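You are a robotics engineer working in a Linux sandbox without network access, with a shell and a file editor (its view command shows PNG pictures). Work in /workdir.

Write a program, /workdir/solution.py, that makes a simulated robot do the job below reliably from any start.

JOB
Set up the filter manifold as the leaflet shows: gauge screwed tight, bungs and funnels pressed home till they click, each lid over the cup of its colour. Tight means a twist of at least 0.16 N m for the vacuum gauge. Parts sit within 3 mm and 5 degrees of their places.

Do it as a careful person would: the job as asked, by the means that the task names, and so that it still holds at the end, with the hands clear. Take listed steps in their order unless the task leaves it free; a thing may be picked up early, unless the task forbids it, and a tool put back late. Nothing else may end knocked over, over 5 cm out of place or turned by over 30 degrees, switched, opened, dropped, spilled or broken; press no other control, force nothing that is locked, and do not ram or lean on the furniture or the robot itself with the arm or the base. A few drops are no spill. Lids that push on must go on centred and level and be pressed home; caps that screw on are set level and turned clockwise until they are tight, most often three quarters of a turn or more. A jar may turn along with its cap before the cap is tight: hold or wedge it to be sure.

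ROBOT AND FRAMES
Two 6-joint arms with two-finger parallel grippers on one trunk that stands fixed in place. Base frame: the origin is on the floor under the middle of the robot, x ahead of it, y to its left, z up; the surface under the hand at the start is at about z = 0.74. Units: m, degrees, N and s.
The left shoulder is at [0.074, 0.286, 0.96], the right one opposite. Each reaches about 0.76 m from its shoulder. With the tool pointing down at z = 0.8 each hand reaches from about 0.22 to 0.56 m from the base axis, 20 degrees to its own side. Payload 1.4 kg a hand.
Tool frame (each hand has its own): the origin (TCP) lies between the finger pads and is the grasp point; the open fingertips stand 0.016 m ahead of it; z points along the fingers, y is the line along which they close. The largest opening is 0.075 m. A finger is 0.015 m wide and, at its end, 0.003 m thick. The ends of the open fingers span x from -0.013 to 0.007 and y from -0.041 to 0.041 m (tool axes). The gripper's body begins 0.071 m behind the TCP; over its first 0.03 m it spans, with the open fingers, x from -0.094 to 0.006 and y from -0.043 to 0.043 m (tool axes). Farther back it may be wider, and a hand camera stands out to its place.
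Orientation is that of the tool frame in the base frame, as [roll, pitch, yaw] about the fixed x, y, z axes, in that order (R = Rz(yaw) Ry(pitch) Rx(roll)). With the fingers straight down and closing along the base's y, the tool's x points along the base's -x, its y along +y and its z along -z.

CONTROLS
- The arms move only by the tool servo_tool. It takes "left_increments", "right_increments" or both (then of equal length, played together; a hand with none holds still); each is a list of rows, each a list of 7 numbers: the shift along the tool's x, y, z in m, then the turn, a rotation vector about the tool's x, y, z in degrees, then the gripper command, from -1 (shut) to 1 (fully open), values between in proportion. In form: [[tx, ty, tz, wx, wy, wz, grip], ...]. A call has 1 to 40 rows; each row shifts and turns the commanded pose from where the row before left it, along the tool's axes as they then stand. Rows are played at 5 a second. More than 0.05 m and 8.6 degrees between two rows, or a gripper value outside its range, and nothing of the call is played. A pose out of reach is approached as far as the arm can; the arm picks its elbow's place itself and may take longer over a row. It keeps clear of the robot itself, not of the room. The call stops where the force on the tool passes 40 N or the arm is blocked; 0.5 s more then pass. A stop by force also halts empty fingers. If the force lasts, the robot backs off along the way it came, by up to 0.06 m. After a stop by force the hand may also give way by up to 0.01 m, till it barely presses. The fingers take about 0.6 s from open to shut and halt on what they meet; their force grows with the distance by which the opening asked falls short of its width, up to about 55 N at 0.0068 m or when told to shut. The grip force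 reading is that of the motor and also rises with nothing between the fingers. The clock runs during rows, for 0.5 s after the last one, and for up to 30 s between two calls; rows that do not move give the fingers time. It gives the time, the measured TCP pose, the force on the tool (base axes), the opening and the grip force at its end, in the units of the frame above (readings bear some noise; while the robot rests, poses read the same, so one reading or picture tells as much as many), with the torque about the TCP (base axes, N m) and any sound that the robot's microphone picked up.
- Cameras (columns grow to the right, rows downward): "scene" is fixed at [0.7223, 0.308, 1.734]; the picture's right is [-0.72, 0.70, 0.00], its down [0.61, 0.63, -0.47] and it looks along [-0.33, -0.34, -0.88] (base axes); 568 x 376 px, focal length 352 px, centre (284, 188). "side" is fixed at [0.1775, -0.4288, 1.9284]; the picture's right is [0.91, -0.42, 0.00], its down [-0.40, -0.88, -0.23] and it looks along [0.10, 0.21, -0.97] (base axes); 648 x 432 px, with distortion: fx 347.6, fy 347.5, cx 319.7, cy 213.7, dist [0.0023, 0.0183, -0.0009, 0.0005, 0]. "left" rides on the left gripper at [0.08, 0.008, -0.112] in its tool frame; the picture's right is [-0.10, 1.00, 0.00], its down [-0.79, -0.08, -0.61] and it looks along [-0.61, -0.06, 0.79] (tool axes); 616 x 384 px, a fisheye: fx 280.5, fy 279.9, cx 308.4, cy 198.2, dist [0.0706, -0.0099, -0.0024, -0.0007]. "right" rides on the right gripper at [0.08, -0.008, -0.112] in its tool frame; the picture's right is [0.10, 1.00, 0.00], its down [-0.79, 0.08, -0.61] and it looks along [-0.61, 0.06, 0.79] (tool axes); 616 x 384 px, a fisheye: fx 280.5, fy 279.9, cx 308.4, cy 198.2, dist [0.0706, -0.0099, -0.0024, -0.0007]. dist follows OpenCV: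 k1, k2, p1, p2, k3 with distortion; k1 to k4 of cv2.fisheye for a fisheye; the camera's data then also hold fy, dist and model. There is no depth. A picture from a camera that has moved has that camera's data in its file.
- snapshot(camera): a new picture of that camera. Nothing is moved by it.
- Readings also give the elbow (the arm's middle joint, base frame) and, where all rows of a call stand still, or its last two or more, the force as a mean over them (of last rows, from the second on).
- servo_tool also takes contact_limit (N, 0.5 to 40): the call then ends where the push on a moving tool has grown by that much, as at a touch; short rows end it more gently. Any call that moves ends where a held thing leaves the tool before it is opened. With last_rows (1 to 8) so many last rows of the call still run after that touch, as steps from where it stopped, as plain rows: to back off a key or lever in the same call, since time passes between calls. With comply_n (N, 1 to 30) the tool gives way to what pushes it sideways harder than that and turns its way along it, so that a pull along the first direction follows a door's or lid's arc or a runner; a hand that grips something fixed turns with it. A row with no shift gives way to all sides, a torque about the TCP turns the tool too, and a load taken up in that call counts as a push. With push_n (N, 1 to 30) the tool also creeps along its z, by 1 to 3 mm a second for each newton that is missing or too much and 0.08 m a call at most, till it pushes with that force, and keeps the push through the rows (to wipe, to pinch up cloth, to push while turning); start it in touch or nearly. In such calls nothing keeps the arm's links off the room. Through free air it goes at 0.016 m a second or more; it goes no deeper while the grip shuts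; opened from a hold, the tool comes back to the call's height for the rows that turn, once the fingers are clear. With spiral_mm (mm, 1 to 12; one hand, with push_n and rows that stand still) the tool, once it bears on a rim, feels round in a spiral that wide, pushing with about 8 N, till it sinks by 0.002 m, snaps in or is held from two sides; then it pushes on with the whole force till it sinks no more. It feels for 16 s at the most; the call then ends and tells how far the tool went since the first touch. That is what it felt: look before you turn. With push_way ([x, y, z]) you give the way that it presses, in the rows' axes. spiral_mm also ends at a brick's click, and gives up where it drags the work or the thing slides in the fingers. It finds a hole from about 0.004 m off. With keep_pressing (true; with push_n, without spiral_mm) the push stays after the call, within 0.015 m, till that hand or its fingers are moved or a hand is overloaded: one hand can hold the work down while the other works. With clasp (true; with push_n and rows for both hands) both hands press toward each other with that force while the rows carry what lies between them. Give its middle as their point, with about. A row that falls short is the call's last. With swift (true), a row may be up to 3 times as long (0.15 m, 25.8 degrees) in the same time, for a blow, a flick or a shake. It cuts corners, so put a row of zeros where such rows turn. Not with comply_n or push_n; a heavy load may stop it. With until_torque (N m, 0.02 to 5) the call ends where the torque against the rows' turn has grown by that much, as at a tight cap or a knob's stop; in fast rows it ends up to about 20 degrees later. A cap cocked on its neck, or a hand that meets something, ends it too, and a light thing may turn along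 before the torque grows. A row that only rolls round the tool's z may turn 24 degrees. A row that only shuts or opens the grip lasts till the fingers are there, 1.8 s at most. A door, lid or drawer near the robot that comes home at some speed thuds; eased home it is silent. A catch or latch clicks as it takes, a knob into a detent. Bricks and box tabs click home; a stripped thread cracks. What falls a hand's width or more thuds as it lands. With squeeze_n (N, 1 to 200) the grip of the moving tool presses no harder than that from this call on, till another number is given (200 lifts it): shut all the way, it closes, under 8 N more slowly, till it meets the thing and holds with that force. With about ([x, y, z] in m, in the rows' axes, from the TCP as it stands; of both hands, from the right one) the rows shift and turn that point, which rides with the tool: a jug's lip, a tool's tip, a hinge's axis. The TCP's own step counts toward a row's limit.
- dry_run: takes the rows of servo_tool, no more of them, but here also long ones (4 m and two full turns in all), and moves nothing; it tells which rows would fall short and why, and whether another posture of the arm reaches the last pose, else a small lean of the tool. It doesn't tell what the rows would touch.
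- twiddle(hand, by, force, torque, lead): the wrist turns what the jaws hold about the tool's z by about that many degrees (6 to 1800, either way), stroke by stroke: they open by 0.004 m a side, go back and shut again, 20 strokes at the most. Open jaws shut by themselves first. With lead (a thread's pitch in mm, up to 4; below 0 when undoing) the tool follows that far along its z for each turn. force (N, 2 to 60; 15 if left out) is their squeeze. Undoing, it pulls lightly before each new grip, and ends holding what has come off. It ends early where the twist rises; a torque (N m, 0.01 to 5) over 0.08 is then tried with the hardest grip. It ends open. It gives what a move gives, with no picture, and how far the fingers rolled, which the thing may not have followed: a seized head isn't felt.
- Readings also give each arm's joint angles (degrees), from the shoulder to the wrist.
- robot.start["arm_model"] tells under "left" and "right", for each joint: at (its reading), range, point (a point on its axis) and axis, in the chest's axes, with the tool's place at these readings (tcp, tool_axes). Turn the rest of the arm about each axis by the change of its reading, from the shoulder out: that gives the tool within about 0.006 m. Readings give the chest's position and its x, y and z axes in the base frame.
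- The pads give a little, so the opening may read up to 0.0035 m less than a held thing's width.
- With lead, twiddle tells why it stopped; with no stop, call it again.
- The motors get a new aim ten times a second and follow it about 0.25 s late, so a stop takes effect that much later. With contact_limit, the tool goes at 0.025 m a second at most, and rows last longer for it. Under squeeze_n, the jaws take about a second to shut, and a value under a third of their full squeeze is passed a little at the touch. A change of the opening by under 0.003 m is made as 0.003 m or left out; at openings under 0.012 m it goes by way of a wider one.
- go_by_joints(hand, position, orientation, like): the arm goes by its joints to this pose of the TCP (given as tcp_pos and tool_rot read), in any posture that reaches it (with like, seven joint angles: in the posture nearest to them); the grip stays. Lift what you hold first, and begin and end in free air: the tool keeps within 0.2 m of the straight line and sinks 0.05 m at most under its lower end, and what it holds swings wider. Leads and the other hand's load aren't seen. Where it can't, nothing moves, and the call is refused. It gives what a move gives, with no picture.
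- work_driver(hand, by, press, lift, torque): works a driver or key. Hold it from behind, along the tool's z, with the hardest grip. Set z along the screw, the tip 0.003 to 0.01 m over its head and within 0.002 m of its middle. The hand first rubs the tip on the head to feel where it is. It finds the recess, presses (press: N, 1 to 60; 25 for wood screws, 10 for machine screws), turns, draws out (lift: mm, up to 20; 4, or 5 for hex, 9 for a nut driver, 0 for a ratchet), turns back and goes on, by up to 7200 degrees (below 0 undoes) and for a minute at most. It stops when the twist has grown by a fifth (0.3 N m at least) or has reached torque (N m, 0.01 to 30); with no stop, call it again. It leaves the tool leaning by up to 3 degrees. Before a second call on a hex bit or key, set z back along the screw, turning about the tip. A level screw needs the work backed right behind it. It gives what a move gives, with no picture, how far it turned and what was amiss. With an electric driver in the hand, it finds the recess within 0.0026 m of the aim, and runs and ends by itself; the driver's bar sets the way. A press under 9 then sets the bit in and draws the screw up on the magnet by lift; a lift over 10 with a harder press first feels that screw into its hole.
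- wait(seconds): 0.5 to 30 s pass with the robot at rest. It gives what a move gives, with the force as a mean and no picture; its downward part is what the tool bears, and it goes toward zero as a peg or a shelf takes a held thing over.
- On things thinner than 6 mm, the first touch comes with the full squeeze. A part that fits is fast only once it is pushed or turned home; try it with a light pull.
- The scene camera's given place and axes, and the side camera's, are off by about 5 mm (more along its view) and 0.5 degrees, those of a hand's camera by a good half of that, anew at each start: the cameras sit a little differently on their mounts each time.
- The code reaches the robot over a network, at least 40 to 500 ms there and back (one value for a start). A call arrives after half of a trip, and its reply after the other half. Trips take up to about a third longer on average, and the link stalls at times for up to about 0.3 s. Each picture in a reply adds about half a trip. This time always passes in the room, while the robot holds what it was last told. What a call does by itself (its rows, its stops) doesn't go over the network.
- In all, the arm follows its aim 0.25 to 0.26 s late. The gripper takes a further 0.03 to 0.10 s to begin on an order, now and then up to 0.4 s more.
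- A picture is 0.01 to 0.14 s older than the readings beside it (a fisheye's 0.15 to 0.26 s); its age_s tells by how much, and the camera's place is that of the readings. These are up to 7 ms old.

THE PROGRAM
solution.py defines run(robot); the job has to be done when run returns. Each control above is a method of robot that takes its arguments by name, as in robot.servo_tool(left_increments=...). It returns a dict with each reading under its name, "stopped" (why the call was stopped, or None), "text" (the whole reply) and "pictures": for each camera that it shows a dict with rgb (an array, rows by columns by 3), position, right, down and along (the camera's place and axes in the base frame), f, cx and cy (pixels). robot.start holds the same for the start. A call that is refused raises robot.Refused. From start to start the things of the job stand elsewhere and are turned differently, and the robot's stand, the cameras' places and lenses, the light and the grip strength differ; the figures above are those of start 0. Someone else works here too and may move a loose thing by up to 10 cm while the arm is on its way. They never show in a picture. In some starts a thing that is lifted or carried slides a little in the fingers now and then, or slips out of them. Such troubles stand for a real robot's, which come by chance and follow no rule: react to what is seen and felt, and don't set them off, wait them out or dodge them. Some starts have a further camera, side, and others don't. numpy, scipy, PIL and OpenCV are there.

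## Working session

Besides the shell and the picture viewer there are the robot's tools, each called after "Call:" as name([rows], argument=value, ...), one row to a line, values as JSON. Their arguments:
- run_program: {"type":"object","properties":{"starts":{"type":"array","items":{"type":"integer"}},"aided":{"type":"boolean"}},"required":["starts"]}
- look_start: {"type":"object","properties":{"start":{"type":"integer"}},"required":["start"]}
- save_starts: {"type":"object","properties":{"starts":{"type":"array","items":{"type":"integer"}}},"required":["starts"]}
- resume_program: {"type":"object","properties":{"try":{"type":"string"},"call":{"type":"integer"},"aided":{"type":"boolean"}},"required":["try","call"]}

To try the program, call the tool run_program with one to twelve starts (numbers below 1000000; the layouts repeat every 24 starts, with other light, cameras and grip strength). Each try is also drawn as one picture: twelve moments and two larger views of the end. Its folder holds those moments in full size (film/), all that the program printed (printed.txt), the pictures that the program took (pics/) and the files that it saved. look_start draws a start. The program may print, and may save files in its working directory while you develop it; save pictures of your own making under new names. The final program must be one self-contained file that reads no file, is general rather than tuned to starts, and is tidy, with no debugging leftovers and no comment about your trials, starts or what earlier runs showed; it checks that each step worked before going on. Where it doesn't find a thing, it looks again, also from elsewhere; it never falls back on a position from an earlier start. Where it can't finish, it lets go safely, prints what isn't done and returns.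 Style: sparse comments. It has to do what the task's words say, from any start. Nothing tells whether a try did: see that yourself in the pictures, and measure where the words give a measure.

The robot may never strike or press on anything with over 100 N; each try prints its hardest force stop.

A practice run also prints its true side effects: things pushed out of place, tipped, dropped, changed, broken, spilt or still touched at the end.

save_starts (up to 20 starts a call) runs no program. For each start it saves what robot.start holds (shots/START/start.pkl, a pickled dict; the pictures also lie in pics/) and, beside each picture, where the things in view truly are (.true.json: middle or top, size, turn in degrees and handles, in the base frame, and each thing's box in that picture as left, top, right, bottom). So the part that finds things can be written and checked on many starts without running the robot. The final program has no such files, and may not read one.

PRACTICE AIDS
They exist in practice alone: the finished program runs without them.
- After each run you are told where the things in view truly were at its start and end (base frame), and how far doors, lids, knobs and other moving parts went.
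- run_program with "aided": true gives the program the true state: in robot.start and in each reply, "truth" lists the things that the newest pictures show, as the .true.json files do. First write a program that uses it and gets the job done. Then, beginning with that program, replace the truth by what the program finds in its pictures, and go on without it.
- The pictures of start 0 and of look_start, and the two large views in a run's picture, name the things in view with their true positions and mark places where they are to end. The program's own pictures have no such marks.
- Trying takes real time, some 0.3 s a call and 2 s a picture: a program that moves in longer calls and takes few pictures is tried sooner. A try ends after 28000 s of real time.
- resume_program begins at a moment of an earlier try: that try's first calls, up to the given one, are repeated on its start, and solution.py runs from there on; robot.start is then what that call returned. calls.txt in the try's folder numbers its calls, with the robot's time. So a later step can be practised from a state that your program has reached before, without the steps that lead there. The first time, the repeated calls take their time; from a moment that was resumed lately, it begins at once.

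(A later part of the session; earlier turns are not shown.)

```bash
cd /workdir && cat src/e_calib.py src/f_detect.py
```

```text
# ---------------------------------------------------------------- calibration

class Bundle:
    """Finds the arms' errors from features that several hand pictures share."""

    def __init__(self, arms, views):
        self.arms, self.views = arms, views
        sift = cv2.SIFT_create(700, contrastThreshold=0.025, enable_precise_upscale=True)
        rays, looks = [], []
        for view in views:
            keys, look = sift.detectAndCompute(cv2.cvtColor(view.rgb, cv2.COLOR_RGB2GRAY),
                                               cv2.erode(view.free, np.ones((9, 9), np.uint8)))
            look = np.zeros((0, 128), np.float32) if look is None else look
            rays.append(view.rays(np.reshape([key.pt for key in keys], (-1, 2))) @ view.R)
            looks.append(np.sqrt(look / look.sum(1, keepdims=True)))
        self.rays = np.concatenate(rays)
        self.owner = np.repeat(np.arange(len(views)), [len(r) for r in rays])
        firsts = np.searchsorted(self.owner, np.arange(len(views)))
        self.pairs = np.concatenate([alike(looks[i], looks[j]) + firsts[[i, j]]
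                                     for i in range(len(views)) for j in range(i)])

    def sights(self):
        """Origin and direction of every feature's ray."""
        p, R = np.array([v.p for v in self.views]), np.array([v.R for v in self.views])
        return p[self.owner], np.einsum("nij,nj->ni", R[self.owner], self.rays)

    def link(self, tolerance, chained):
        """Makes landmarks of the matches that agree with the present poses."""
        origins, rays = self.sights()
        a, b = self.pairs.T
        base = origins[a] - origins[b]
        sweep = np.cross(rays[b], base)
        nearness = np.clip(np.sum(np.cross(rays[a], rays[b]) * sweep, 1) / (norm(sweep) ** 2 + 1e-12), 0, 8)
        good = norm(unit(rays[a] + nearness[:, None] * base) - rays[b]) < tolerance
        a, b, nearness = a[good], b[good], nearness[good]
        if chained:
            label = connected_components(sparse.coo_matrix((np.ones(len(a)), (a, b)), (len(rays),) * 2), False)[1]
            self.seen = np.nonzero(np.bincount(label)[label] >= 3)[0]
            labels, firsts, self.mark = np.unique(label[self.seen], return_index=True, return_inverse=True)
            anchors, self.nearness = self.seen[firsts], np.array([np.median(nearness[label[a] == k]) for k in labels])
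        else:
            self.seen, self.mark = np.r_[a, b], np.tile(np.arange(len(a)), 2)
            anchors, self.nearness = a, nearness
        self.origins, self.ways = origins[anchors], rays[anchors]

    def step(self, scale, more):
        """One Gauss-Newton step; more holds further normal equations on the views' poses."""
        origins, rays = (a[self.seen] for a in self.sights())
        mark, count, marks = self.mark, len(self.seen), len(self.ways)
        base = self.origins[mark] - origins
        toward = self.ways[mark] + self.nearness[mark, None] * base
        self.misses = unit(toward) - rays
        weight = 1 / np.hypot(scale, norm(self.misses))[:, None, None]
        across = (np.eye(3) - unit(toward)[:, :, None] * unit(toward)[:, None]) / norm(toward)[:, None, None]
        first = unit(np.cross(self.ways, [0.3, 0.5, 0.81]))
        second = np.cross(self.ways, first)
        by_view = weight * np.concatenate([-across * self.nearness[mark, None, None], skew(rays)], 2)
        by_mark = weight * across @ np.stack([first[mark], second[mark], base], 2)
        blocks = np.tile(np.diag([1, 1, 0.5]), (marks, 1, 1))
        np.add.at(blocks, mark, by_mark.transpose(0, 2, 1) @ by_mark)
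        self.doubt = np.linalg.inv(blocks)
        doubt = sparse.bsr_matrix((self.doubt, np.arange(marks), np.arange(marks + 1)))
        A = sparse.bsr_matrix((by_view, self.owner[self.seen], np.arange(count + 1)), (3 * count, 6 * len(self.views)))
        B = sparse.bsr_matrix((by_mark, mark, np.arange(count + 1)), (3 * count, 3 * marks))
        wanted, mixed = -(weight[:, 0] * self.misses).ravel(), A.T @ B
        moves = self.move_views((A.T @ A - mixed @ doubt @ mixed.T).toarray() + more[0],
                                A.T @ wanted - mixed @ (doubt @ (B.T @ wanted)) + more[1])
        change = (doubt @ (B.T @ wanted - mixed.T @ moves)).reshape(-1, 3)
        self.ways = unit(self.ways + change[:, :1] * first + change[:, 1:2] * second)
        self.nearness = np.clip(self.nearness + change[:, 2], 0, 12)

    def move_views(self, H, g):
        each = self.arms[0].errors.size
        shared = each * len(self.arms)
        T = np.zeros((6 * len(self.views), shared + 6 * len(self.views)))
        for i, view in enumerate(self.views):
            rows, first = slice(6 * i, 6 * i + 6), each * self.arms.index(view.arm)
            T[rows, first:first + each], T[:, shared:][rows, rows] = view.arm.place_view(view)
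        unknowns = [row for arm in self.arms for row in arm.errors] + [view.play for view in self.views]
        step = np.linalg.solve(T.T @ H @ T + np.eye(T.shape[1]), T.T @ g - np.ravel(unknowns))
        for unknown, change in zip(unknowns, step.reshape(-1, 6)):
            unknown += change
        for view in self.views:
            view.arm.place_view(view)
        return T @ step

    def solve(self, sightings=()):
        """Sightings are pairs of a view and a standing part that was found in this view alone."""
        sightings = [(self.views.index(view), unit(body.middle - view.p) @ view.R, TABLE + body.shape.middle[2],
                      f"{body.colour} {body.kind}") for view, body in sightings]
        for tolerance, chained, scales in ((0.25, False, (0.1, 0.1, 0.05, 0.05, 0.02, 0.02, 0.01, 0.01, 0.005)),
                                           (0.03, False, (0.01, 0.005, 0.003, 0.003)),
                                           (0.006, True, (0.01, 0.005, 0.003, 0.003, 0.003))):
            self.link(tolerance, chained)
            for scale in scales:
                self.step(scale, self.ties(sightings, scale / 5) if sightings else (0, 0))

    def ties(self, sightings, scale):
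        """Normal equations that draw the sightings of each part together."""
        owner, rays, heights, names = map(np.array, zip(*sightings))
        origins = np.array([self.views[i].p for i in owner])
        rays = np.array([self.views[i].R @ ray for i, ray in zip(owner, rays)])
        rays *= ((heights - origins[:, 2]) / rays[:, 2])[:, None]
        spots, J = origins + rays, np.zeros((len(rays), 3, len(self.views), 6))
        for row, i, ray in zip(J, owner, rays):
            row[:, i] = (np.eye(3) - np.outer(ray / ray[2], Z)) @ np.hstack([np.eye(3), -skew(ray)])
        J, apart = J.reshape(len(rays), 3, -1), norm(spots[:, None] - spots)
        same = (names[:, None] == names) & (owner[:, None] != owner) & (apart < 0.006 + 2 * scale)
        weights = same / (scale ** 2 + apart ** 2) * 4 / (1 + same.sum(0) + same.sum(1)[:, None])
        pulled = np.tensordot(np.diag(weights.sum(0)) - weights, J, 1)
        return np.tensordot(J, pulled, ([0, 1], [0, 1])), -np.tensordot(spots, pulled, 2)

    def landmarks(self):
        """The points that are well fixed in space."""
        agreeing = np.bincount(self.mark, norm(self.misses) < 0.003)
        good = (agreeing >= 3) & (np.sqrt(self.doubt[:, 2, 2]) < 0.006 * self.nearness ** 2)
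        return self.origins[good] + self.ways[good] / self.nearness[good, None]


def alike(a, b):
    """Index pairs of descriptors that are each other's clear favourite."""
    if min(len(a), len(b)) < 2:
        return np.zeros((0, 2), int)
    distance = 1 - a @ b.T
    rows, best = np.arange(len(a)), distance.argmin(1)
    least, runner_up = np.partition(distance, 1, axis=1)[:, :2].T
    good = (distance.argmin(0)[best] == rows) & (least < 0.5 * runner_up) & (least < 0.07)
    return np.c_[rows, best][good & (good.sum() >= 6)]


def calibrate(arms, views):
    for arm in arms:
        own = [view for view in views if view.arm is arm]
        arm.find_mount(own)
        arm.find_white(own)
    bundle = Bundle(arms, views)
    bundle.solve()
    bundle.solve([(view, body) for view in views for kind, colour in KIT if kind != "funnel"
                  for body in detect([view], kind, colour, (), 3, [0], [10, 10, 6, 1, 1, 0])
                  if body.quality > 0.42])
    return bundle.landmarks()


# ---------------------------------------------------------------- finding things

CELL = 0.004
BENCH = np.stack(np.meshgrid(np.arange(0.1, 0.9, CELL), np.arange(-1.0, 0.5, CELL), [TABLE]), -1)[:, :, 0]
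IN_REACH = np.minimum(*(norm(flat(BENCH - shoulder(hand))) for hand in SIDE)) < 0.8
KIT = {("gauge", None): 1, ("bung", None): 3, ("support", None): 3, ("disc", None): 3, ("funnel", None): 3,
       **{("lid", colour): 1 for colour in COLOURS}}
# The paint that gives each kind away, with that paint's height and radius.
LOOKS = {"gauge": ("dial", 0.032, 0.024), "bung": ("brown", 0.02, 0.018), "support": ("cream", 0.04, 0.024),
         "disc": ("speckled", 0.009, 0.018), "funnel": ("amber", 0.035, 0.028), "lid": (None, 0.012, 0.026),
         "rack": ("slate", 0.025, 0.06)}
# The tilts at which each kind can rest, and how readily each is believed.
RESTS = {"gauge": {0: 1, 180: 0.9, 51: 0.9, 90: 0.8}, "bung": {0: 1, 180: 0.95, 71: 0.9, 90: 0.9},
         "support": {0: 1, 58: 0.9, 180: 0.8, 90: 0.7}, "disc": {0: 1, 90: 0.65},
         "funnel": {90: 1, 0: 1, 180: 0.9}, "lid": {0: 1, 138: 0.9, 180: 0.85}}
# In the leaflet's order: the height of each part's foot when it is home, when it has surely entered,
# and when it first meets its seat (mm).
SEATS = {"gauge": (58, 66.5, 70), "bung": (64, 73, 80), "support": (68, 74, 92), "disc": (119, 127, 124),
         "funnel": (116.5, 120.5, 124), "lid": (184, 187.7, 191.5)}
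PLACES = [(kind, index) for kind in SEATS for index in range(1 if kind == "gauge" else 3)]
LIKELY, AGREEING = 0.27, 0.33


def without(bodies, *left_out):
    return [body for body in bodies if body not in left_out]


def around(bodies, point, reach):
    return [body for body in bodies if norm(body.middle - point) < body.shape.size + reach]


def visible(view, points, covers):
    seen = view.shows(points)
    for cover in covers:
        seen[seen] = ~cover.hides(points[seen], view.p, -0.0004)
    return seen


def best_views(views, body, others, count):
    """The nearest views that show most of a body."""
    worth = np.array([visible(view, body.corners[::5], others).mean() ** 2 / norm(view.p - body.middle)
                      for view in views])
    return [views[i] for i in np.argsort(-worth)[:count] if worth[i] > 0.4 * worth.max()]


def paint_map(views, paint, height, radius):
    """For each cell of the bench, how much of this paint the views show round it at that height."""
    points = BENCH + height * Z
    total, weight = np.zeros((2, *BENCH.shape[:2]), np.float32)
    for view in views:
        steepness = (view.p[2] - points[..., 2]) / norm(points - view.p) - 0.3
        window = np.ix_(*(np.nonzero(np.any(steepness > 0, axis))[0] for axis in (1, 0)))
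        share = view.shows(points[window]) * np.maximum(steepness[window], 0) ** 3
        total[window] += share * view.painted(paint, points[window])
        weight[window] += share
    inner, outer = (cv2.GaussianBlur(total / (weight + 0.001), (0, 0), k * radius / CELL) for k in (0.65, 1.6))
    return (inner - 1.2 * outer) * IN_REACH * weight / (weight + 0.02)


def peaks(values, count):
    tops = np.argwhere((values == cv2.dilate(values, np.ones((9, 9), np.uint8))) & (values > 0.03))
    return [BENCH[i, j] for i, j in sorted(tops, key=lambda top: -values[tuple(top)])[:count]]


def resting(kind, spot, tilt=0, yaw=0, colour=None):
    """A body on the table with its middle over the spot."""
    shape, R = SHAPES[kind], turn(2, yaw) @ turn(1, tilt)
    return Body(kind, flat(spot - R @ shape.middle) + (TABLE - np.min(shape.corners @ R[2])) * Z, R, colour)


def paint_share(views, body, others):
    shares = []
    for paint, points in body.shape.paints.items():
        points = body.p + points @ body.R.T
        hits = [hit for view in views
                for hit in view.painted(paint or body.colour, points[visible(view, points, [body, *others])])]
        if len(hits) > 3:
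            shares.append(np.mean(hits))
    return np.sqrt(np.mean(shares) * np.min(shares)) if shares else 0.0


def rate(views, body, others):
    """How sure it is that the body is there, from 0 to 1."""
    edges = slide(views, [body], others, np.zeros((1, 3)))
    shown = max((len(o.points) / o.possible for o in outlines(views, [body], others)), default=0)
    return edges * min(1.0, 0.1 + 1.2 * paint_share(views, body, others)) * min(1.0, shown / 0.8)


def likeliest(views, guesses, others, reach, spread=ON_TABLE):
    """The guess that, once fitted, agrees best with the views."""
    for body in guesses:
        body.quality = slide(views[:2], [body], others, grid(reach, max(0.002, reach / 13)))
        body.quality *= 0.1 + paint_share(views[:2], body, others)
    guesses = sorted(guesses, key=lambda body: -body.quality)[:3]
    for body in guesses:
        fit(views, [body], others, spread)
        body.quality = rate(views, body, others)
    return max(guesses, key=lambda body: body.quality)


def identify(views, kind, spot, colour, others, tilts, spread):
    """The likeliest pose of a part near the spot, among these tilts."""
    others = around(others, spot, 0.2)
    views, best = best_views(views, resting(kind, spot), others, 3), None
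    for tilt in tilts:
        belief = RESTS[kind][tilt]
        guesses = [resting(kind, spot, tilt, yaw, colour) for yaw in range(0, 360, 15 if tilt % 180 else 360)]
        body = likeliest(views, guesses, others, 0.012 + 0.45 * SHAPES[kind].size, spread)
        body.quality *= belief
        if best is None or body.quality > best.quality:
            best = body
        if best.quality > 0.55:
            break
    return best


def clashes(body, others):
    return any(norm(body.middle - other.middle) < 0.027 or other.distance(body.middle) < 0.004
               or other.distance(body.corners).min() < -0.009 for other in others)


def detect(views, kind, colour, others, count, tilts, spread=ON_TABLE):
    paint, height, radius = LOOKS[kind]
    spots = [spot for spot in peaks(paint_map(views, paint or colour, height, radius), 40)
             if all(other.distance(spot + height * Z) > 0 and norm(flat(other.middle - spot)) > 0.02 for other in others)]
    return [identify(views, kind, spot, colour, others, tilts, spread) for spot in spots[:count]]


def find_manifold(views):
    red, green, blue = (peaks(paint_map(views, colour, 0.058, 0.018), 8) for colour in COLOURS)
    guesses = [Body("manifold", spot - CUPS[1] / 1000 * unit(way), turn(2, heading(way) + slack))
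               for spot in green for way in [b - spot for b in blue] + [spot - r for r in red]
               if abs(norm(way) - 0.09) < 0.025 for slack in (-6, -3, 0, 3, 6)]
    guesses = [likeliest(best_views(views, body, (), 4), [body], (), 0.016) for body in guesses]
    return max(guesses, key=lambda body: body.quality, default=None)


def find_rack(views, others):
    spots = [spot for spot in peaks(paint_map(views, *LOOKS["rack"]), 12)
             if all(other.distance(spot) > 0.04 for other in others)][:5]
    racks = [likeliest(best_views(views, resting("rack", spot), others, 4),
                       [resting("rack", spot, 0, yaw) for yaw in range(0, 180, 6)], others, 0.03) for spot in spots]
    return sorted((rack for rack in racks if rack.quality > 0.7 * LIKELY), key=lambda rack: -rack.quality)[:1]


def find_obstacles(landmarks):
    """The leaflet as a wedge, and a post under each other high landmark."""
    marks = landmarks[(landmarks[:, 2] > TABLE + 0.02) & (norm(flat(landmarks)) < 1.2)]
    trios = marks[np.random.default_rng(0).integers(len(marks), size=(200, 3))]
    normals = unit(np.cross(trios[:, 1] - trios[:, 0], trios[:, 2] - trios[:, 0]))
    level = (np.abs(np.einsum("kni,ki->kn", marks - trios[:, :1], normals)) < 0.008) & (norm(normals) > 0.5)[:, None]
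    sheet = marks[level[level.sum(1).argmax()]]
    middle = sheet.mean(0)
    normal = np.linalg.svd(sheet - middle)[2][2]
    along = unit(np.cross(normal, Z))
    up = np.cross(along, normal) / np.cross(along, normal)[2]
    spans = (sheet - middle) @ along
    runs = np.split(np.sort(spans), np.nonzero(np.diff(np.sort(spans)) > 0.12)[0] + 1)
    spans = max(runs, key=len)
    face = np.array([middle + s * along + (z - middle[2]) * up
                     for s in (spans.min() - 0.025, spans.max() + 0.025) for z in (TABLE, sheet[:, 2].max() + 0.02)])
    wedge = Shape(blocks=[1000 * np.vstack([face, flat(face + 0.2 * up) + TABLE * Z])])
    leaflet = Body("leaflet", np.zeros(3), np.eye(3), shape=wedge)
    posts = marks[(leaflet.distance(marks) > 0.12) & (marks[:, 2] > TABLE + 0.095)]
    return [leaflet] + [Body("post", top, np.eye(3), shape=POST) for top in posts]


POST = Shape(tubes=[(0, 0, 35, -300, 20)])


class Bench:
    """What is known of the things on the bench."""

    def __init__(self, views, landmarks):
        self.fixed = find_obstacles(landmarks)
        self.manifold = find_manifold(views)
        self.loose, self.seated, self.done = [], [], []
        self.fixed += find_rack(views, self.bodies)
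        self.find_missing(views)
        self.area = ConvexHull([body.middle[:2] for body in self.loose] + list(self.manifold.corners[:, :2]))

    @property
    def assembly(self):
        return [self.manifold] + [self.slot(*place) for place in self.seated]

    @property
    def bodies(self):
        return self.fixed + self.assembly + self.loose

    def slot(self, kind, index):
        """A part of this kind at its place."""
        spot = np.array([PORT if kind == "gauge" else CUPS[index], 0, SEATS[kind][0]]) / 1000
        colour = COLOURS[index] if kind == "lid" else None
        return Body(kind, self.manifold.p + self.manifold.R @ spot, self.manifold.R, colour)

    def open_places(self, kind):
        return [place for place in PLACES if place[0] == kind and place not in self.seated]

    def missing(self):
        known = [(body.kind, body.colour) for body in self.bodies]
        return {name: count - known.count(name) for name, count in KIT.items() if known.count(name) < count}

    def find_missing(self, views):
        """Adds what the views show of the missing parts: first in their usual poses, then in any."""
        for usual, least in ((True, 0.45), (False, LIKELY)):
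            found = []
            for (kind, colour), count in self.missing().items():
                tilts = list(RESTS[kind])[:1 if usual else None]
                found += detect(views, kind, colour, self.bodies, count + (7 if kind == "gauge" else 3), tilts)
            for body in sorted(found, key=lambda body: -body.quality):
                if body.quality > least and (body.kind, body.colour) in self.missing():
                    self.loose += [] if clashes(body, self.bodies) else [body]

    def refit(self, view, part, reach):
        """A loose part as the view shows it."""
        others, seen = around(without(self.bodies, part), part.middle, 0.2), part.at(part.p)
        on_table = part.corners[:, 2].min() < TABLE + 0.004
        slide([view], [seen], others, grid(reach, max(0.001, reach / 12)))
        seen.quality = fit([view], [seen], others, [5, 5, 0.4, 0, 0, 10] if on_table else [3, 3, 1, 3, 3, 10])
        return seen

    def review(self, view):
        """Forgets the loose parts that the view should show but doesn't."""
        for part in around(self.loose, view.p, 0.3):
            shown = outlines([view], [part], without(self.bodies, part))
            if shown and len(shown[0].points) > 0.9 * shown[0].possible:
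                if self.refit(view, part, 0.008).quality < AGREEING:
                    self.loose.remove(part)

    def register(self, view, place, covers):
        """Moves the manifold to where the view shows it, best of all near one place."""
        self.manifold.p[2], self.manifold.R = TABLE, turn(2, heading(self.manifold.R[:, 0]))
        fast = [other for other in self.done if other[0] in ("gauge", "bung")]
        firm, pivot = [self.manifold] + [self.slot(*other) for other in fast], self.slot(*place).p
        covers = covers + self.loose + [self.slot(*other) for other in without(self.seated, *fast)]
        depths = np.outer([-0.005, 0, 0.005], unit(pivot - view.p))
        slide([view], firm, covers, np.reshape(grid(0.008, 0.001) + depths[:, None], (-1, 3)))
        return fit([view], firm, covers, [3, 3, 1.5, 0.15, 0.15, 1], pivot=pivot)

    def sight(self, view, place, covers):
        """A part at its place as the view shows that place; supports and funnels sit with some play."""
        if self.register(view, place, covers) < AGREEING:
            raise Trouble("the manifold is not where it was")
        slot = self.slot(*place)
        carrier = {"disc": "support", "funnel": "support", "lid": "funnel"}.get(slot.kind)
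        if carrier:
            beneath = self.slot(carrier, place[1])
            seat = (slot.p - beneath.p) @ beneath.R
            covers = covers + [self.slot(*other) for other in self.seated if other != (carrier, place[1])]
            slide([view], [beneath], covers, grid(0.003, 0.001))
            if fit([view], [beneath], covers, [2, 2, 0.3, 0.7, 0.7, 0], pivot=slot.p) > AGREEING:
                slot.p = beneath.p + beneath.R @ seat
        return slot

    def neighbours(self, place):
        return self.fixed + self.loose + [self.manifold] + [self.slot(*other) for other in without(self.seated, place)]

    def inspect(self, view, place):
        """A seated part as the view shows it, and the part at its place."""
        slot, others = self.sight(view, place, []), self.neighbours(place)
        part = slot.at(slot.p)
        slide([view], [part], others, grid(0.005, 0.001))
        part.quality = fit([view], [part], others, [2, 2, 2, 5, 5, 0])
        return part, slot
```

```bash
cd /workdir && cat src/g_plan.py
```

```text
# ---------------------------------------------------------------- keeping clear

def hand_balls():
    """Balls that fill the shut hand: place and radius, the room that each needs (mm), and its finger's side."""
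    balls = []
    for z in (16, 10, 3, -6, -15, -25, -35, -45, -55, -64):
        low, high, thickness = (np.interp(z, FINGER[:, 0], column) for column in FINGER.T[1:])
        spots = [(x, thickness) for x in np.linspace(low, high, int((high - low) / 14) + 2)] + [(low, 0), (high, 0)]
        balls += [(x, side * y, z, 0, 2.5 - 0.06 * z, side) for x, y in spots for side in (-1, 1)]
    balls += [(*spot, 14, 7, 0) for spot in box((-84, -57, -31, -4), (-32, -11, 11, 32), (-78, -98))]
    balls += [(-44, 0, z, 33, 8, 0) for z in (-120, -145, -170, -190)]
    balls += [(x, 0, -128, 14, 5, 0) for x in (5, 28, 50, 70)] + [(92, y, -126, 22, 6, 0) for y in (-8, 8)]
    return np.array(balls) / [1000, 1000, 1000, 1000, 1000, 1]


BALLS = hand_balls()
LINK_SHARES = np.array([(1 - s, s, 0) for s in np.linspace(0.3, 1, 7)] + [(0, 0.5, 0.5)])
RADII = np.r_[BALLS[:, 3], [0.043] * len(LINK_SHARES)]
NEEDS = np.r_[BALLS[:, 4], [0.008] * len(LINK_SHARES)]
TRUNK = Body("trunk", np.zeros(3), np.eye(3), shape=Shape(
    blocks=[box((-200, 172), (-440, 440), (798, 880)), box((-200, 110), (-360, 360), (0, 1020))]))
HOVER = 0.07


def arm_balls(arm, q, gap):
    p, R, joints, _ = arm.chain(q)
    local = BALLS[:, :3] + np.multiply.outer(gap, BALLS[:, 5:] * Y / 2)
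    return np.concatenate([p[:, None] + local @ R.transpose(0, 2, 1), LINK_SHARES @ joints[:, 2:5]], 1)


def clearance(points, bodies, reach, floor=TABLE - 0.003):
    """How far each point is from the floor and from the bodies; right up to the given reach."""
    least = (points[..., 2] - floor).ravel()
    reach, spots = np.broadcast_to(reach, points.shape[:-1]).ravel(), points.reshape(-1, 3)
    low, high = np.float32(spots.T - reach).copy(), np.float32(spots.T + reach).copy()
    for body in bodies:
        corners = np.float32(body.corners)[:, :, None]
        near = np.nonzero(np.all((high > corners.min(0)) & (low < corners.max(0)), 0))[0]
        if len(near):
            least[near] = np.minimum(least[near], body.distance(spots[near]))
    return least.reshape(points.shape[:-1])


def slack(arm, q, bodies, floor=TABLE - 0.003):
    """For each posture, the room that the arm and its load have to spare."""
    points, sizes = arm_balls(arm, q, arm.gap), RADII + NEEDS
    if arm.held:
        p, R = arm.fk(q)
        points = np.concatenate([points, p[:, None] + arm.held.corners[::2] @ R.transpose(0, 2, 1)], 1)
        sizes = np.r_[sizes, np.zeros(points.shape[1] - len(sizes))]
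    return np.min(clearance(points, [TRUNK, *bodies], sizes + 0.03, floor) - sizes, 1)


def raised(arm, q):
    """Postures above and behind the given one, the nearest first."""
    p, R = arm.fk(q)
    lift, back = np.array([(z, r) for z in (0, 0.04, 0.08, 0.13, 0.19, 0.26) for r in (0, 0.07, 0.16)]).T[:, :, None]
    shifts = lift * Z - back * unit(flat(p - shoulder(arm.hand)))
    postures = arm.ik(p + shifts[np.argsort(norm(shifts))], R + 0 * lift[:, None])[0]
    return np.clip(postures, LOW + arm.zero + 1, HIGH + arm.zero - 1)


def find_path(arm, goal, bodies):
    """Postures that lead to the goal, well above the bench except near both ends."""
    start = arm.joints
    ends = arm.fk(np.array([start, goal]))[0]
    given = np.minimum(slack(arm, np.array([start, goal]), bodies), 0.004) - 0.003

    def free(q):
        away = norm(arm.fk(q)[0][:, None] - ends)
        floor = TABLE - 0.003 + np.clip(0.4 * away.min(1, keepdims=True) - 0.01, 0, 0.06)
        return slack(arm, q, bodies, floor) > np.minimum((given + 0.2 * away).min(1), 0.02)

    nodes = np.vstack([raised(arm, q) for q in (start, (start + goal) / 2, goal)])
    nodes = np.vstack([start, goal, nodes[free(nodes)]])
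    marks = arm_balls(arm, nodes, arm.gap)[:, ::12]
    lengths = norm(marks[:, None] - marks).max(2) + 0.01
    checked = set()
    while True:
        total, onward = dijkstra(lengths, indices=1, return_predecessors=True)
        if np.isinf(total[0]):
            raise Trouble("no free way for the arm")
        path = [0]
        while path[-1] != 1:
            path.append(onward[path[-1]])
        legs = set(zip(path, path[1:])) - checked
        if not legs:
            return nodes[path[1:]]
        for a, b in legs:
            if free(np.linspace(nodes[a], nodes[b], int(lengths[a, b] / 0.012) + 2)).all():
                checked.add((a, b))
            else:
                lengths[a, b] = lengths[b, a] = 0


# ---------------------------------------------------------------- choosing grasps

# Where each kind can be held: width, height of the fingers' lowest point and depth in the fingers (mm),
# the tool's roll and a cost.
GRIPS = {"gauge": [(48, 16, 4, 0, 0)], "bung": [(38, 18.5, 11, 0, 0)], "disc": [(40, 1.5, 12, 0, 0)],
         "support": [(54, 35, 7, 0, 0), (54, 37, 14, 0, 0.5)]
         + [(54, 37, depth, roll, abs(roll) / 30 + depth / 12) for roll in (-40, -24, 24, 40) for depth in (12, 19)],
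         "funnel": [(55.5, 45, 0, 0, 0), (55.5, 30, 0, 0, 0.1), (55.5, 58, 8, 0, 0.4), (55.5, 4, 8, 0, 1)],
         "lid": [(17.5, 13, 8, 0, 0), (58, 2, 10, 0, 1)]}
HOP = 1.5
STROKE_STEP = 6


class Grasps:
    """Tool poses in a part's frame: one row for each grip and lean, one column for each heading."""

    def __init__(self, kind):
        width, floor, depth, roll, self.cost, lean = np.transpose(
            [(*grip, lean) for grip in GRIPS[kind] for lean in np.arange(-180, 180, 6)])
        height = floor + (16 - depth) * abs(np.cos(np.radians(lean))) + 6 * abs(np.sin(np.radians(lean)))
        self.width = width / 1000
        self.R = tool(np.arange(0, 360, 12), lean[:, None]) @ turn(2, roll[:, None])
        self.p = (height[:, None, None] * Z - depth[:, None, None] * self.R[..., 2]) / 1000


GRASPS = {kind: Grasps(kind) for kind in GRIPS}


def opening(width):
    return width + 0.014


def way_out(p, R):
    """The way along which open fingers come free: upward, and away from the robot's beam."""
    up = Z + X * np.clip((0.22 - p[..., :1]) / 0.04, 0, 1)
    return unit(up - R[..., 1] * np.sum(up * R[..., 1], -1, keepdims=True))


def posture_costs(arm, p, R, rise=0.0):
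    """How awkward each tool pose is for the arm; infinite where it is out of reach."""
    q, margin = arm.ik(p, R)
    margin = np.minimum(margin, arm.ik(p + rise * Z, R)[1])
    cost = (0.4 * (angle(R[..., 2], -Z) / 45) ** 2 + 3 * R[..., 2, 1] ** 2 + 0.1 * (q[..., 5] / 100) ** 2
            + 0.2 * (q[..., 4] / 60 - 1.5) ** 2 + 0.3 * np.maximum(1 - margin / 6, 0) ** 2)
    return np.where((margin > 1) & (R[..., 2, 2] < 0.2) & (abs(R[..., 2, 1]) < 0.7), cost, np.inf)


def room_costs(arm, p, R, gap, body, others, blindness=1):
    """How cramped the hand is at each pose round the body, and on its way there."""
    balls, way = arm_balls(arm, arm.ik(p, R)[0], gap), way_out(p, R)[:, None]
    others, room = around(others, body.p, 0.3), np.full(len(p), 3.0)
    for lift in np.linspace(0, HOVER, 4):
        alive = room > 1
        spare = clearance(balls[alive] + lift * way[alive], [TRUNK, *others], RADII + 3 * NEEDS) - RADII
        room[alive] = np.minimum(room[alive], np.min(spare / NEEDS, 1, initial=3))
    room[clearance(balls, [body], 0.002).min(1) < 0.001] = 0
    blind = clearance(np.linspace(p + R @ arm.mount[0], body.middle, 10)[1:-2], others, 0.002).min(0) < 0.001
    return np.where(room > 1, (3 - room) ** 2 / 2 + blindness * blind, np.inf)


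class Stop:
    """A part at one pose, with each arm's best way to hold it there by each grasp."""

    def __init__(self, arms, body, others, rise=0.0):
        self.arms, self.body, self.grasps = arms, body, GRASPS[body.kind]
        frame = turn(2, heading(body.axis)) @ turn(1, angle(body.axis, Z))
        self.p, self.R = body.p + self.grasps.p @ frame.T, frame @ self.grasps.R
        costs = np.full((len(arms), *self.p.shape[:2]), np.inf)
        for arm, cost in zip(arms, costs):
            least = posture_costs(arm, self.p, self.R, rise)
            rank = least.argsort(1).argsort(1)
            for first, last in ((0, 1), (1, 5), (5, 99)):
                todo = np.nonzero((rank >= first) & (rank < last) & (least < cost.min(1, keepdims=True) - 0.05))
                gaps = opening(self.grasps.width[todo[0]])
                cost[todo] = least[todo] + room_costs(arm, self.p[todo], self.R[todo], gaps, body, others)
        self.costs, self.headings = costs.min(2) + self.grasps.cost / 2, costs.argmin(2)

    def hold(self, choice):
        """Arm, width and tool pose for an index into the costs."""
        hand, grasp = np.unravel_index(choice, self.costs.shape)
        pose = grasp, self.headings[hand, grasp]
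        return self.arms[hand], self.grasps.width[grasp], self.p[pose], self.R[pose]


def longest_stroke(arms, body, grip_at, gap, others):
    """The arm and the tool frames that turn an upright part farthest clockwise in one grasp."""
    strokes = []
    for arm, lean in ((arm, lean) for arm in arms for lean in (0, 12, 24, 36)):
        R = tool(heading(body.p - shoulder(arm.hand)) + np.arange(108, -109, -STROKE_STEP), lean)
        p = np.tile(body.p + grip_at, (len(R), 1))
        bad = np.isinf(posture_costs(arm, p, R)) | (room_costs(arm, p, R, gap, body, others, blindness=0) > 0.3)
        for run in np.split(np.arange(len(R)), np.nonzero(bad)[0]):
            strokes.append((np.sum(~bad[run]) / (1 + lean / 8), arm, R[run[~bad[run]]]))
    _, arm, frames = max(strokes, key=lambda stroke: stroke[0])
    if len(frames) < 6:
        raise Trouble(f"no room to turn the {body.kind}")
    return arm, frames


def free_spots(bench, others, count):
    """Roomy spots on the table, within both arms' reach where possible."""
    spots = BENCH[::3, ::3].reshape(-1, 3)
    inside = -np.max(spots[:, :2] @ bench.area.equations[:, :2].T + bench.area.equations[:, 2], 1)
    spots = spots[(inside > -0.01) & (spots[:, 0] > 0.25)]
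    room = np.minimum(clearance(spots + 0.03 * Z, others, 0.1, 0), 0.09)
    reaches = np.array([norm(flat(spots - shoulder(hand))) for hand in SIDE])
    worth = np.where(room > 0.05, room - 0.3 * np.maximum(reaches.max(0), 0.5) - np.maximum(reaches.min(0), 0.42), -9)
    chosen = []
    while len(chosen) < count and worth.max() > -9:
        chosen.append(spots[worth.argmax()])
        worth[norm(spots - chosen[-1]) < 0.06] = -9
    return chosen


def best_route(start, relays, goal, direct=True):
    """The cost and the stops of the cheapest way to carry a part, with a new grasp at each stop."""
    stops = [start, *relays, goal]
    costs = np.array([stop.costs.ravel() for stop in stops])
    links = np.nan_to_num(np.min(costs[:, None] + costs, 2) + HOP, posinf=0)
    links[-1, 0] *= direct
    total, onward = dijkstra(links, indices=len(stops) - 1, return_predecessors=True)
    route = [0]
    while onward[route[-1]] >= 0:
        route.append(onward[route[-1]])
    return total[0], [stops[i] for i in route]


def find_route(bench, start, goal, direct=True):
    """The direct way if it is easy, else one by way of the table."""
    part, relays = start.body, []
    others = without(bench.bodies, part) + [bench.slot(*place) for place in PLACES if place not in bench.seated]
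    cost, route = best_route(start, relays, goal, direct)
    lying = [(tilt, yaw) for tilt in RESTS[part.kind] if tilt % 180 for yaw in range(0, 360, 30)]
    for enough, count, poses in ((2 * HOP + 0.3, 6, [(0, 0)]), (3 * HOP + 1, 3, lying[:12])):
        if cost > enough:
            relays += [Stop(start.arms, resting(part.kind, spot, *pose, part.colour), others)
                       for spot in free_spots(bench, others, count) for pose in poses]
            cost, route = best_route(start, relays, goal, direct)
    return cost, route
```

```bash
cd /workdir && cat src/h_work.py; cat dev/hook.py
```

```text
# ---------------------------------------------------------------- the job

# Viewpoints round each shoulder: bearing, radius, height, and the tool's yaw and pitch.
SURVEY = {
    "left": ((10, 0.26, 0.95, 0, -5), (8, 0.47, 0.94, -10, 12), (-14, 0.52, 0.97, 0, 24), (-10, 0.40, 0.94, -75, 5),
             (-35, 0.50, 0.93, 10, 55), (-38, 0.49, 0.96, 0, 18), (-55, 0.42, 0.94, 70, 8), (-30, 0.35, 0.95, 0, 0),
             (-50, 0.25, 0.96, 0, -3)),
    "right": ((45, 0.25, 0.96, 0, -3), (42, 0.40, 0.94, -70, 5), (25, 0.50, 0.97, 0, 22), (10, 0.36, 0.95, 0, 0),
              (0, 0.48, 0.93, 0, 55), (-2, 0.50, 0.97, 0, 22), (-24, 0.56, 0.96, 0, 26), (-35, 0.44, 0.93, 75, 5),
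              (-47, 0.54, 0.97, 0, 25), (-28, 0.35, 0.95, 0, 0), (-60, 0.35, 0.97, 0, 3), (-15, 0.23, 0.96, 0, -3))}
GENTLE, FIRM = 20, 40
TIGHT = 0.3


def posture(arm, bearing, radius, z, yaw, pitch):
    return arm.ik(flat(shoulder(arm.hand)) + turn(2, bearing) @ [radius, 0, z], tool(bearing + yaw, pitch))[0]


def parked(arm):
    return posture(arm, 49 * SIDE[arm.hand], 0.27, 1.02, 0, 14)


def rise(kind):
    return (SEATS[kind][2] - SEATS[kind][0]) / 1000


class Job:
    """One arm works at a time while the other stays parked."""

    def __init__(self, robot):
        self.arms = [Arm(robot, hand) for hand in SIDE]
        self.arm, self.bench = self.arms[-1], None

    def survey(self):
        views = []
        self.arm.follow([parked(self.arm)])
        for arm in self.arms:
            for viewpoint in SURVEY[arm.hand]:
                arm.follow([posture(arm, *viewpoint)])
                views.append(arm.snapshot())
            arm.follow([parked(arm)])
        self.bench = Bench(views, calibrate(self.arms, views))

    def use(self, arm):
        if arm is not self.arm:
            self.travel(parked(self.arm))
            self.arm = arm

    def travel(self, goal):
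        self.arm.follow(find_path(self.arm, goal, self.bench.bodies), 0.03 if self.arm.held else 0.04)

    def search(self):
        """Looks over the bench until no part is missing, beginning near the hand."""
        here, views = self.arm.pose[0], []
        points = [(arm, posture(arm, *viewpoint)) for arm in self.arms for viewpoint in SURVEY[arm.hand]]
        for arm, q in sorted(points, key=lambda s: norm(s[0].fk(s[1])[0] - here) + 0.2 * (s[0] is not self.arm)):
            self.use(arm)
            arm.grip = 1
            postures = raised(arm, q)
            self.travel(postures[np.argmax(np.minimum(slack(arm, postures, self.bench.bodies), 0.028))])
            views.append(arm.look())
            self.bench.review(views[-1])
            if len(views) > 1:
                self.bench.find_missing(views)
            if not self.bench.missing():
                return

    def close_on(self, arm, width, p, R, body, locate, squeeze):
        """Grasps a body at a planned pose, which follows the body as each new view locates it."""
        self.use(arm)
        arm.grip = 2 * opening(width) / OPEN - 1
        way = way_out(p, R)
        self.travel(arm.reach(p + HOVER * way, R))
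        for lift, within in ((0.025, 0.003), (0, 0.001)):
            seen = locate(arm.look())
            if norm(seen.middle - body.middle) > 0.012:
                raise Trouble(f"a {body.kind} has moved")
            swing = align(flat(body.axis), flat(seen.axis)) if abs(body.axis[2]) < 0.9 else np.eye(3)
            arm.settle(seen.middle + swing @ (p - body.middle) + lift * way, swing @ R, within)
        seen = locate(arm.look())
        arm.set_gap(0, squeeze_n=squeeze)
        if abs(arm.gap - width) > 0.005:
            arm.set_gap(0)
        if not -0.008 < arm.gap - width < 0.005:
            arm.set_gap(opening(width))
            raise Trouble(f"the fingers missed a {body.kind}")
        return seen

    def let_go(self):
        arm = self.arm
        arm.held = None
        arm.set_gap(opening(arm.gap))
        p, R = arm.pose
        arm.line(p + HOVER * way_out(p, R), step=0.015)

    def pick(self, part, arm, width, p, R):
        def locate(view):
            seen = self.bench.refit(view, part, 0.015)
            if seen.quality < AGREEING:
                self.bench.loose.remove(part)
                raise Trouble(f"a {part.kind} is not where it was")
            part.p, part.R = seen.p, seen.R
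            return seen

        seen = self.close_on(arm, width, p, R, part.at(part.p), locate, SOFT if part.kind == "bung" else GENTLE)
        p, R = arm.pose
        seen.move(R[:, 1] * ((p - seen.middle) @ R[:, 1]))
        fit([arm.look()], [seen], (), [2, 2, 0, 1, 1, 3], pivot=p)
        self.bench.loose.remove(part)
        arm.hold(seen)
        arm.line(p + HOVER * way_out(p, R), step=0.015)

    def set_down(self, target, R):
        arm = self.arm
        way = way_out(*arm.bringing(target, R, 0))
        self.travel(arm.reach(*arm.bringing(target, R, HOVER * way)))
        arm.check_load(arm.look())
        arm.settle(*arm.bringing(target, R, 0.005 * way), 0.002)
        arm.lower(2.5, target.middle[2] - 0.003)
        self.bench.loose.append(target)
        self.let_go()

    def insert(self, place, R):
        arm, kind = self.arm, place[0]
        self.travel(arm.reach(*arm.bringing(self.bench.slot(*place), R, (rise(kind) + 0.035) * Z)))
        for lift in (0.012, 0.006):
            view = arm.look()
            slot = self.bench.sight(view, place, [arm.check_load(view)])
            arm.line(*arm.bringing(slot, R, (rise(kind) + lift) * Z), 0.01)
        # A single view is least sure of the distance, so a part that rides on the rim is tried nearer and farther.
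        frame = turn(2, heading(slot.p - view.p))
        for offset in ((0, 0), (2.5, 0), (-2.5, 0), (0, 2), (0, -2), (5, 0), (-5, 0)):
            arm.settle(*arm.bringing(slot, R, frame @ [*offset, 4] / 1000 + rise(kind) * Z))
            arm.lower(7 if kind == "bung" else 3.5, slot.middle[2])
            if arm.load.p[2] - self.bench.manifold.p[2] < SEATS[kind][1] / 1000:
                self.bench.seated.append(place)
                return
        raise Trouble(f"a {kind} would not go in")

    def click(self):
        self.arm.set_gap(0, squeeze_n=FIRM)
        for force in (10, 18, 25, 30):
            if "snap" not in self.arm.heard:
                self.arm.press(force, 1.2)
        return "snap" in self.arm.heard

    def carry(self, start, stop, place=None):
        choice = np.argmin(start.costs + stop.costs)
        R = stop.hold(choice)[3]
        self.pick(start.body, *start.hold(choice))
        self.arm.heard = ""
        try:
            if not place:
                return self.set_down(stop.body, R)
            self.insert(place, R)
        except Trouble:
            self.arm.set_gap(0)
            if self.arm.held and self.arm.gap > 0.008:
                self.arm.line(self.arm.pose[0] + 0.03 * Z)
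                self.set_down(start.body, start.hold(choice)[3])
            raise
        if angle(R[:, 2], -Z) < {"bung": 33, "funnel": 25}.get(place[0], -1) and self.click():
            self.bench.done.append(place)
        self.let_go()

    def press_home(self, place):
        slot = self.bench.slot(*place)
        stop = Stop(self.arms, slot, self.bench.neighbours(place), 0.003)
        self.close_on(*stop.hold(stop.costs.argmin()), slot, lambda view: self.bench.inspect(view, place)[0], GENTLE)
        self.arm.heard = ""
        clicked = self.click()
        self.let_go()
        return clicked

    def screw(self, place):
        gauge = self.bench.slot(*place)
        width, grip_at = GRIPS["gauge"][0][0] / 1000, 0.031 * Z
        arm, frames = longest_stroke(self.arms, gauge, grip_at, opening(width), self.bench.neighbours(place))
        p = grip_at + self.close_on(arm, width, gauge.p + grip_at, frames[0], gauge,
                                    lambda view: self.bench.sight(view, place, []), FIRM).p
        stroke, stops = arm.ik(p + 0 * frames[:, 0], frames)[0], 0
        for _ in range(int(2600 / (STROKE_STEP * len(frames))) + 2):
            stops = stops + 1 if arm.follow(stroke[1:], until_torque=TIGHT, **arm.pressing(3)) else 0
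            if stops == 2:
                break
            arm.set_gap(opening(width))
            arm.follow(stroke[norm(stroke - arm.joints).argmin()::-1])
            arm.settle(p, frames[0], 0.0012)
            arm.set_gap(0)
        self.let_go()
        return stops == 2

    def secure(self, place):
        kind = place[0]
        if kind == "gauge" and not self.screw(place):
            raise Trouble("the gauge did not come tight")
        if kind in ("bung", "funnel") and not self.press_home(place):
            raise Trouble(f"a {kind} did not click")
        self.bench.inspect(self.arm.look(), place)
        self.bench.done.append(place)

    def start_of(self, part):
        return Stop(self.arms, part, without(self.bench.bodies, part))

    def goal_of(self, place):
        return Stop(self.arms, self.bench.slot(*place), self.bench.bodies, rise(place[0]) + 0.005)

    def make_room(self):
        """Moves a part out of a spot that the growing stacks would shut off; tells whether there was one."""
        bench, order = self.bench, list(SEATS)
        for part in around(bench.loose, bench.manifold.middle, 0.3):
            step = order.index(part.kind)
            later = [body for body in without(bench.loose, part) if order.index(body.kind) >= step]
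            stacks = [bench.slot(*place) for place in PLACES if order.index(place[0]) <= step]
            then = Stop(self.arms, part, bench.fixed + [bench.manifold] + stacks + later).costs.min()
            if then > HOP and self.start_of(part).costs.min() + HOP < then:
                goal = self.goal_of(bench.open_places(part.kind)[0])
                cost, route = find_route(bench, self.start_of(part), goal, direct=False)
                if np.isfinite(cost):
                    self.carry(*route[:2])
                    return True
        return False

    def bring(self, kind):
        """Takes the most awkward part of this kind to its place, or a step nearer."""
        goals = {place: self.goal_of(place) for place in self.bench.open_places(kind)}
        starts = [self.start_of(part) for part in self.bench.loose if part.kind == kind]
        for start in sorted(starts, key=lambda stop: -stop.costs.min()):
            place = min((place for place in goals if goals[place].body.colour == start.body.colour),
                        key=lambda place: best_route(start, [], goals[place])[0] - 2 * goals[place].costs.min())
            cost, route = find_route(self.bench, start, goals[place])
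            if np.isfinite(cost):
                return self.carry(*route[:2], place if len(route) == 2 else None)
        raise Trouble(f"no {kind} can be reached")

    def work(self):
        self.survey()
        troubles = 0
        for kind in SEATS:
            roomy = False
            while any(place[0] == kind and place not in self.bench.done for place in PLACES):
                try:
                    waiting = without(self.bench.seated, *self.bench.done)
                    if self.bench.missing():
                        self.search()
                    if waiting:
                        self.secure(waiting[0])
                    elif not roomy:
                        roomy = not self.make_room()
                    else:
                        self.bring(kind)
                except Trouble:
                    self.let_go()
                    troubles += 1
                    if troubles > 8:
                        raise
        self.travel(parked(self.arm))


def run(robot):
    Job(robot).work()


# dev hooks
import traceback, os
cv2.setNumThreads(1)
RB=None; JOB=None
def mm(x): return ' '.join('%.1f'%(1e3*k) for k in np.ravel(x))
def L(*a): log('%d %.0f'%(RB.n,RB.last['time']),*a)
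def tr(kind,p):
    T=[t for t in RB.truth or [] if kind in t['name'] and (kind=='lid' or 'lid' not in t['name'])]
    t=min(T,key=lambda t:norm(t['centre']-p),default=None)
    return t if t and (kind=='manifold' or norm(t['centre']-p)<.04) else None
def rel(b):
    """true minus believed place of b, relative to the manifold, in the frame along/across the view"""
    t,m,M=tr(b.kind,b.middle),tr('manifold',b.p),JOB.bench.manifold
    if not(t and m): return ''
    e=M.R@(turn(2,m['yaw']).T@np.subtract(t['centre'],m['centre'])-(b.middle-M.middle)@M.R); p,R=JOB.arm.pose
    return 'ERR '+mm(e@turn(2,heading(b.p-p-R@JOB.arm.mount[0])))+' tilt %s'%t['tilt']
def show(view,bodies,tag):
    im=cv2.resize(view.rgb[...,::-1],None,fx=2,fy=2,interpolation=cv2.INTER_CUBIC)
    for b in bodies:
        for u in Outline(view,[b],without(bodies,b)).pixels: cv2.circle(im,tuple(((u*2+.5)*16).round().astype(int).tolist()),14,(255,0,255),-1,cv2.LINE_AA,4)
    cv2.imwrite('fit_%03d_%s.jpg'%(RB.n,tag),im[20:660,300:940][::-1,::-1])
def wrap(cls,name,before=None,after=None):
    f=getattr(cls,name)
    def g(*a,**k):
        s=before(*a,**k) if before else None
        r=f(*a,**k)
        if after: after(r,s,*a,**k)
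        return r
    setattr(cls,name,g)
def state(a): p,R=a.pose; return 'p %s F %s M %s gap %.1f %s'%(mm(p),a.reply[a.hand+'_ft_force'],a.reply[a.hand+'_moment'],a.gap*1e3,a.reply.get('heard') or '')
def desc(b): return '%s %s at %s tilt %.0f'%(b.colour or '',b.kind,mm(b.middle),angle(b.axis,Z))
def hd(s,c): a,w,p,R=s.hold(c); q=a.ik(p,R)[0]; return 'pitch %.0f roll %.0f cost %.1f'%(angle(R[:,2],-Z),q[5],s.costs.flat[c])
def b_carry(j,a,b,place=None): c=np.argmin(a.costs+b.costs); L('CARRY',a.hold(c)[0].hand,desc(a.body),hd(a,c),'->',place or desc(b.body),hd(b,c),'grip',GRIPS[a.body.kind][c%a.costs.shape[1]//60],'cpu %.0f'%_time.process_time())
wrap(Job,'carry',b_carry)
wrap(Trouble,'__init__',lambda s,m:L('TROUBLE',m,state(JOB.arm)))
wrap(Job,'survey',None,lambda r,s,j:(L('SURVEY',j.bench.missing()),pickle.dump(([(a.errors,a.mount,a.white) for a in j.arms]),open('cal.pkl','wb'))))
wrap(Job,'search',lambda j:(L('SEARCH',j.bench.missing()),list(j.bench.loose))[1],lambda r,s,j:L(' found',*[desc(b) for b in without(j.bench.loose,*s)],j.bench.missing()))
wrap(Bench,'refit',None,lambda r,s,B,w,b,reach:((reach>.01 or r.quality<.45) and L('  refit',b.kind,mm(r.middle-b.middle),'q %.2f'%r.quality),r.quality<.4 and show(w,[r],'refit')))
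wrap(Bench,'register',lambda B,*a:B.manifold.middle,lambda q,s,B,*a:setattr(RB,'reg','M %s q %.2f'%(mm(B.manifold.middle-s*[1,1,0]-.78*Z),q)))
wrap(Bench,'sight',None,lambda r,s,B,w,pl,cov:(L('  sight',RB.reg,'play',mm(r.p-B.slot(*pl).p),*([rel(JOB.arm.load),'|',rel(cov[0])] if cov else [])),show(w,B.assembly+cov,'sight')))
wrap(Arm,'check_load',lambda a,w:a.load,lambda r,s,a,w:L('  load',mm(a.held.middle),'shift',mm((r.middle-s.middle)@a.pose[1]),'turn %.1f q %.2f'%(angle(r.axis,s.axis),r.quality)))
wrap(Arm,'press',None,lambda r,s,a,f,t:L('  press',f,state(a),'foot '+mm(a.load.p[2]-JOB.bench.manifold.p[2]) if a.held else ''))
wrap(Arm,'settle',lambda *a:RB.n,lambda r,s,a,p,R,w=.0008:norm((a.pose[0]-p)*[1,1,.6])>w and L('  settle',RB.n-s,'left',mm(a.pose[0]-p)))
wrap(Job,'close_on',None,lambda r,s,j,*a:L('  shut',state(j.arm)))
def a_servo(r,s,a,rows,**k):
    if 'until_torque' in k: L('  stroke',r,'q6 %.0f'%a.joints[5],state(a))
    if 'reach' in a.reply['text']: L('  REACH',[l for l in a.reply['text'].splitlines() if 'reach' in l][0][-110:],a.read_joints().round())
    if a.reply.get('heard') and 'push_n' not in k: L('  HEARD',a.reply['heard'])
wrap(Arm,'servo',None,a_servo)
def a_inspect(r,s,B,w,pl):
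    b,sl=r; L(' INSPECT',pl,mm((b.middle-sl.middle)@turn(2,heading(b.p-w.p))),'tilt %.1f q %.2f'%(angle(b.axis,Z),b.quality),'true',rel(B.slot(*pl))); show(w,[b],'inspect')
wrap(Bench,'inspect',None,a_inspect)
import sys
LOOKS_F=open('looks.pkl','wb')
def a_look(w,s,a):
    B=JOB.bench; d=lambda b:b and (b.kind,b.p.copy(),b.R.copy(),b.colour)
    pickle.dump(dict(n=RB.n,by=sys._getframe(2).f_code.co_name,hand=a.hand,pose=a.pose,gap=a.gap,held=d(a.held),manifold=d(B.manifold),loose=[d(b) for b in B.loose],seated=list(B.seated),done=list(B.done),task=getattr(RB,'__dict__').get('task')),LOOKS_F); LOOKS_F.flush()
wrap(Arm,'look',None,a_look)
wrap(Job,'carry',lambda j,a,b,place=None:setattr(RB,'task',(RB.n,a.body.kind,a.body.middle,place)))
wrap(Job,'secure',lambda j,place:setattr(RB,'task',(RB.n,place[0],None,place)))
wrap(Job,'survey',None,lambda r,s,j:pickle.dump(([(b.kind,b.p,b.R,b.shape.__dict__) for b in j.bench.fixed],j.bench.area),open('fixed.pkl','wb')))
def run(robot):
    global RB,JOB
    RB=Rec(robot); JOB=Job(RB)
    try: JOB.work(); L('DONE cpu %.0f'%_time.process_time())
    except Exception: L('FAILED',traceback.format_exc()); print('failed')
```

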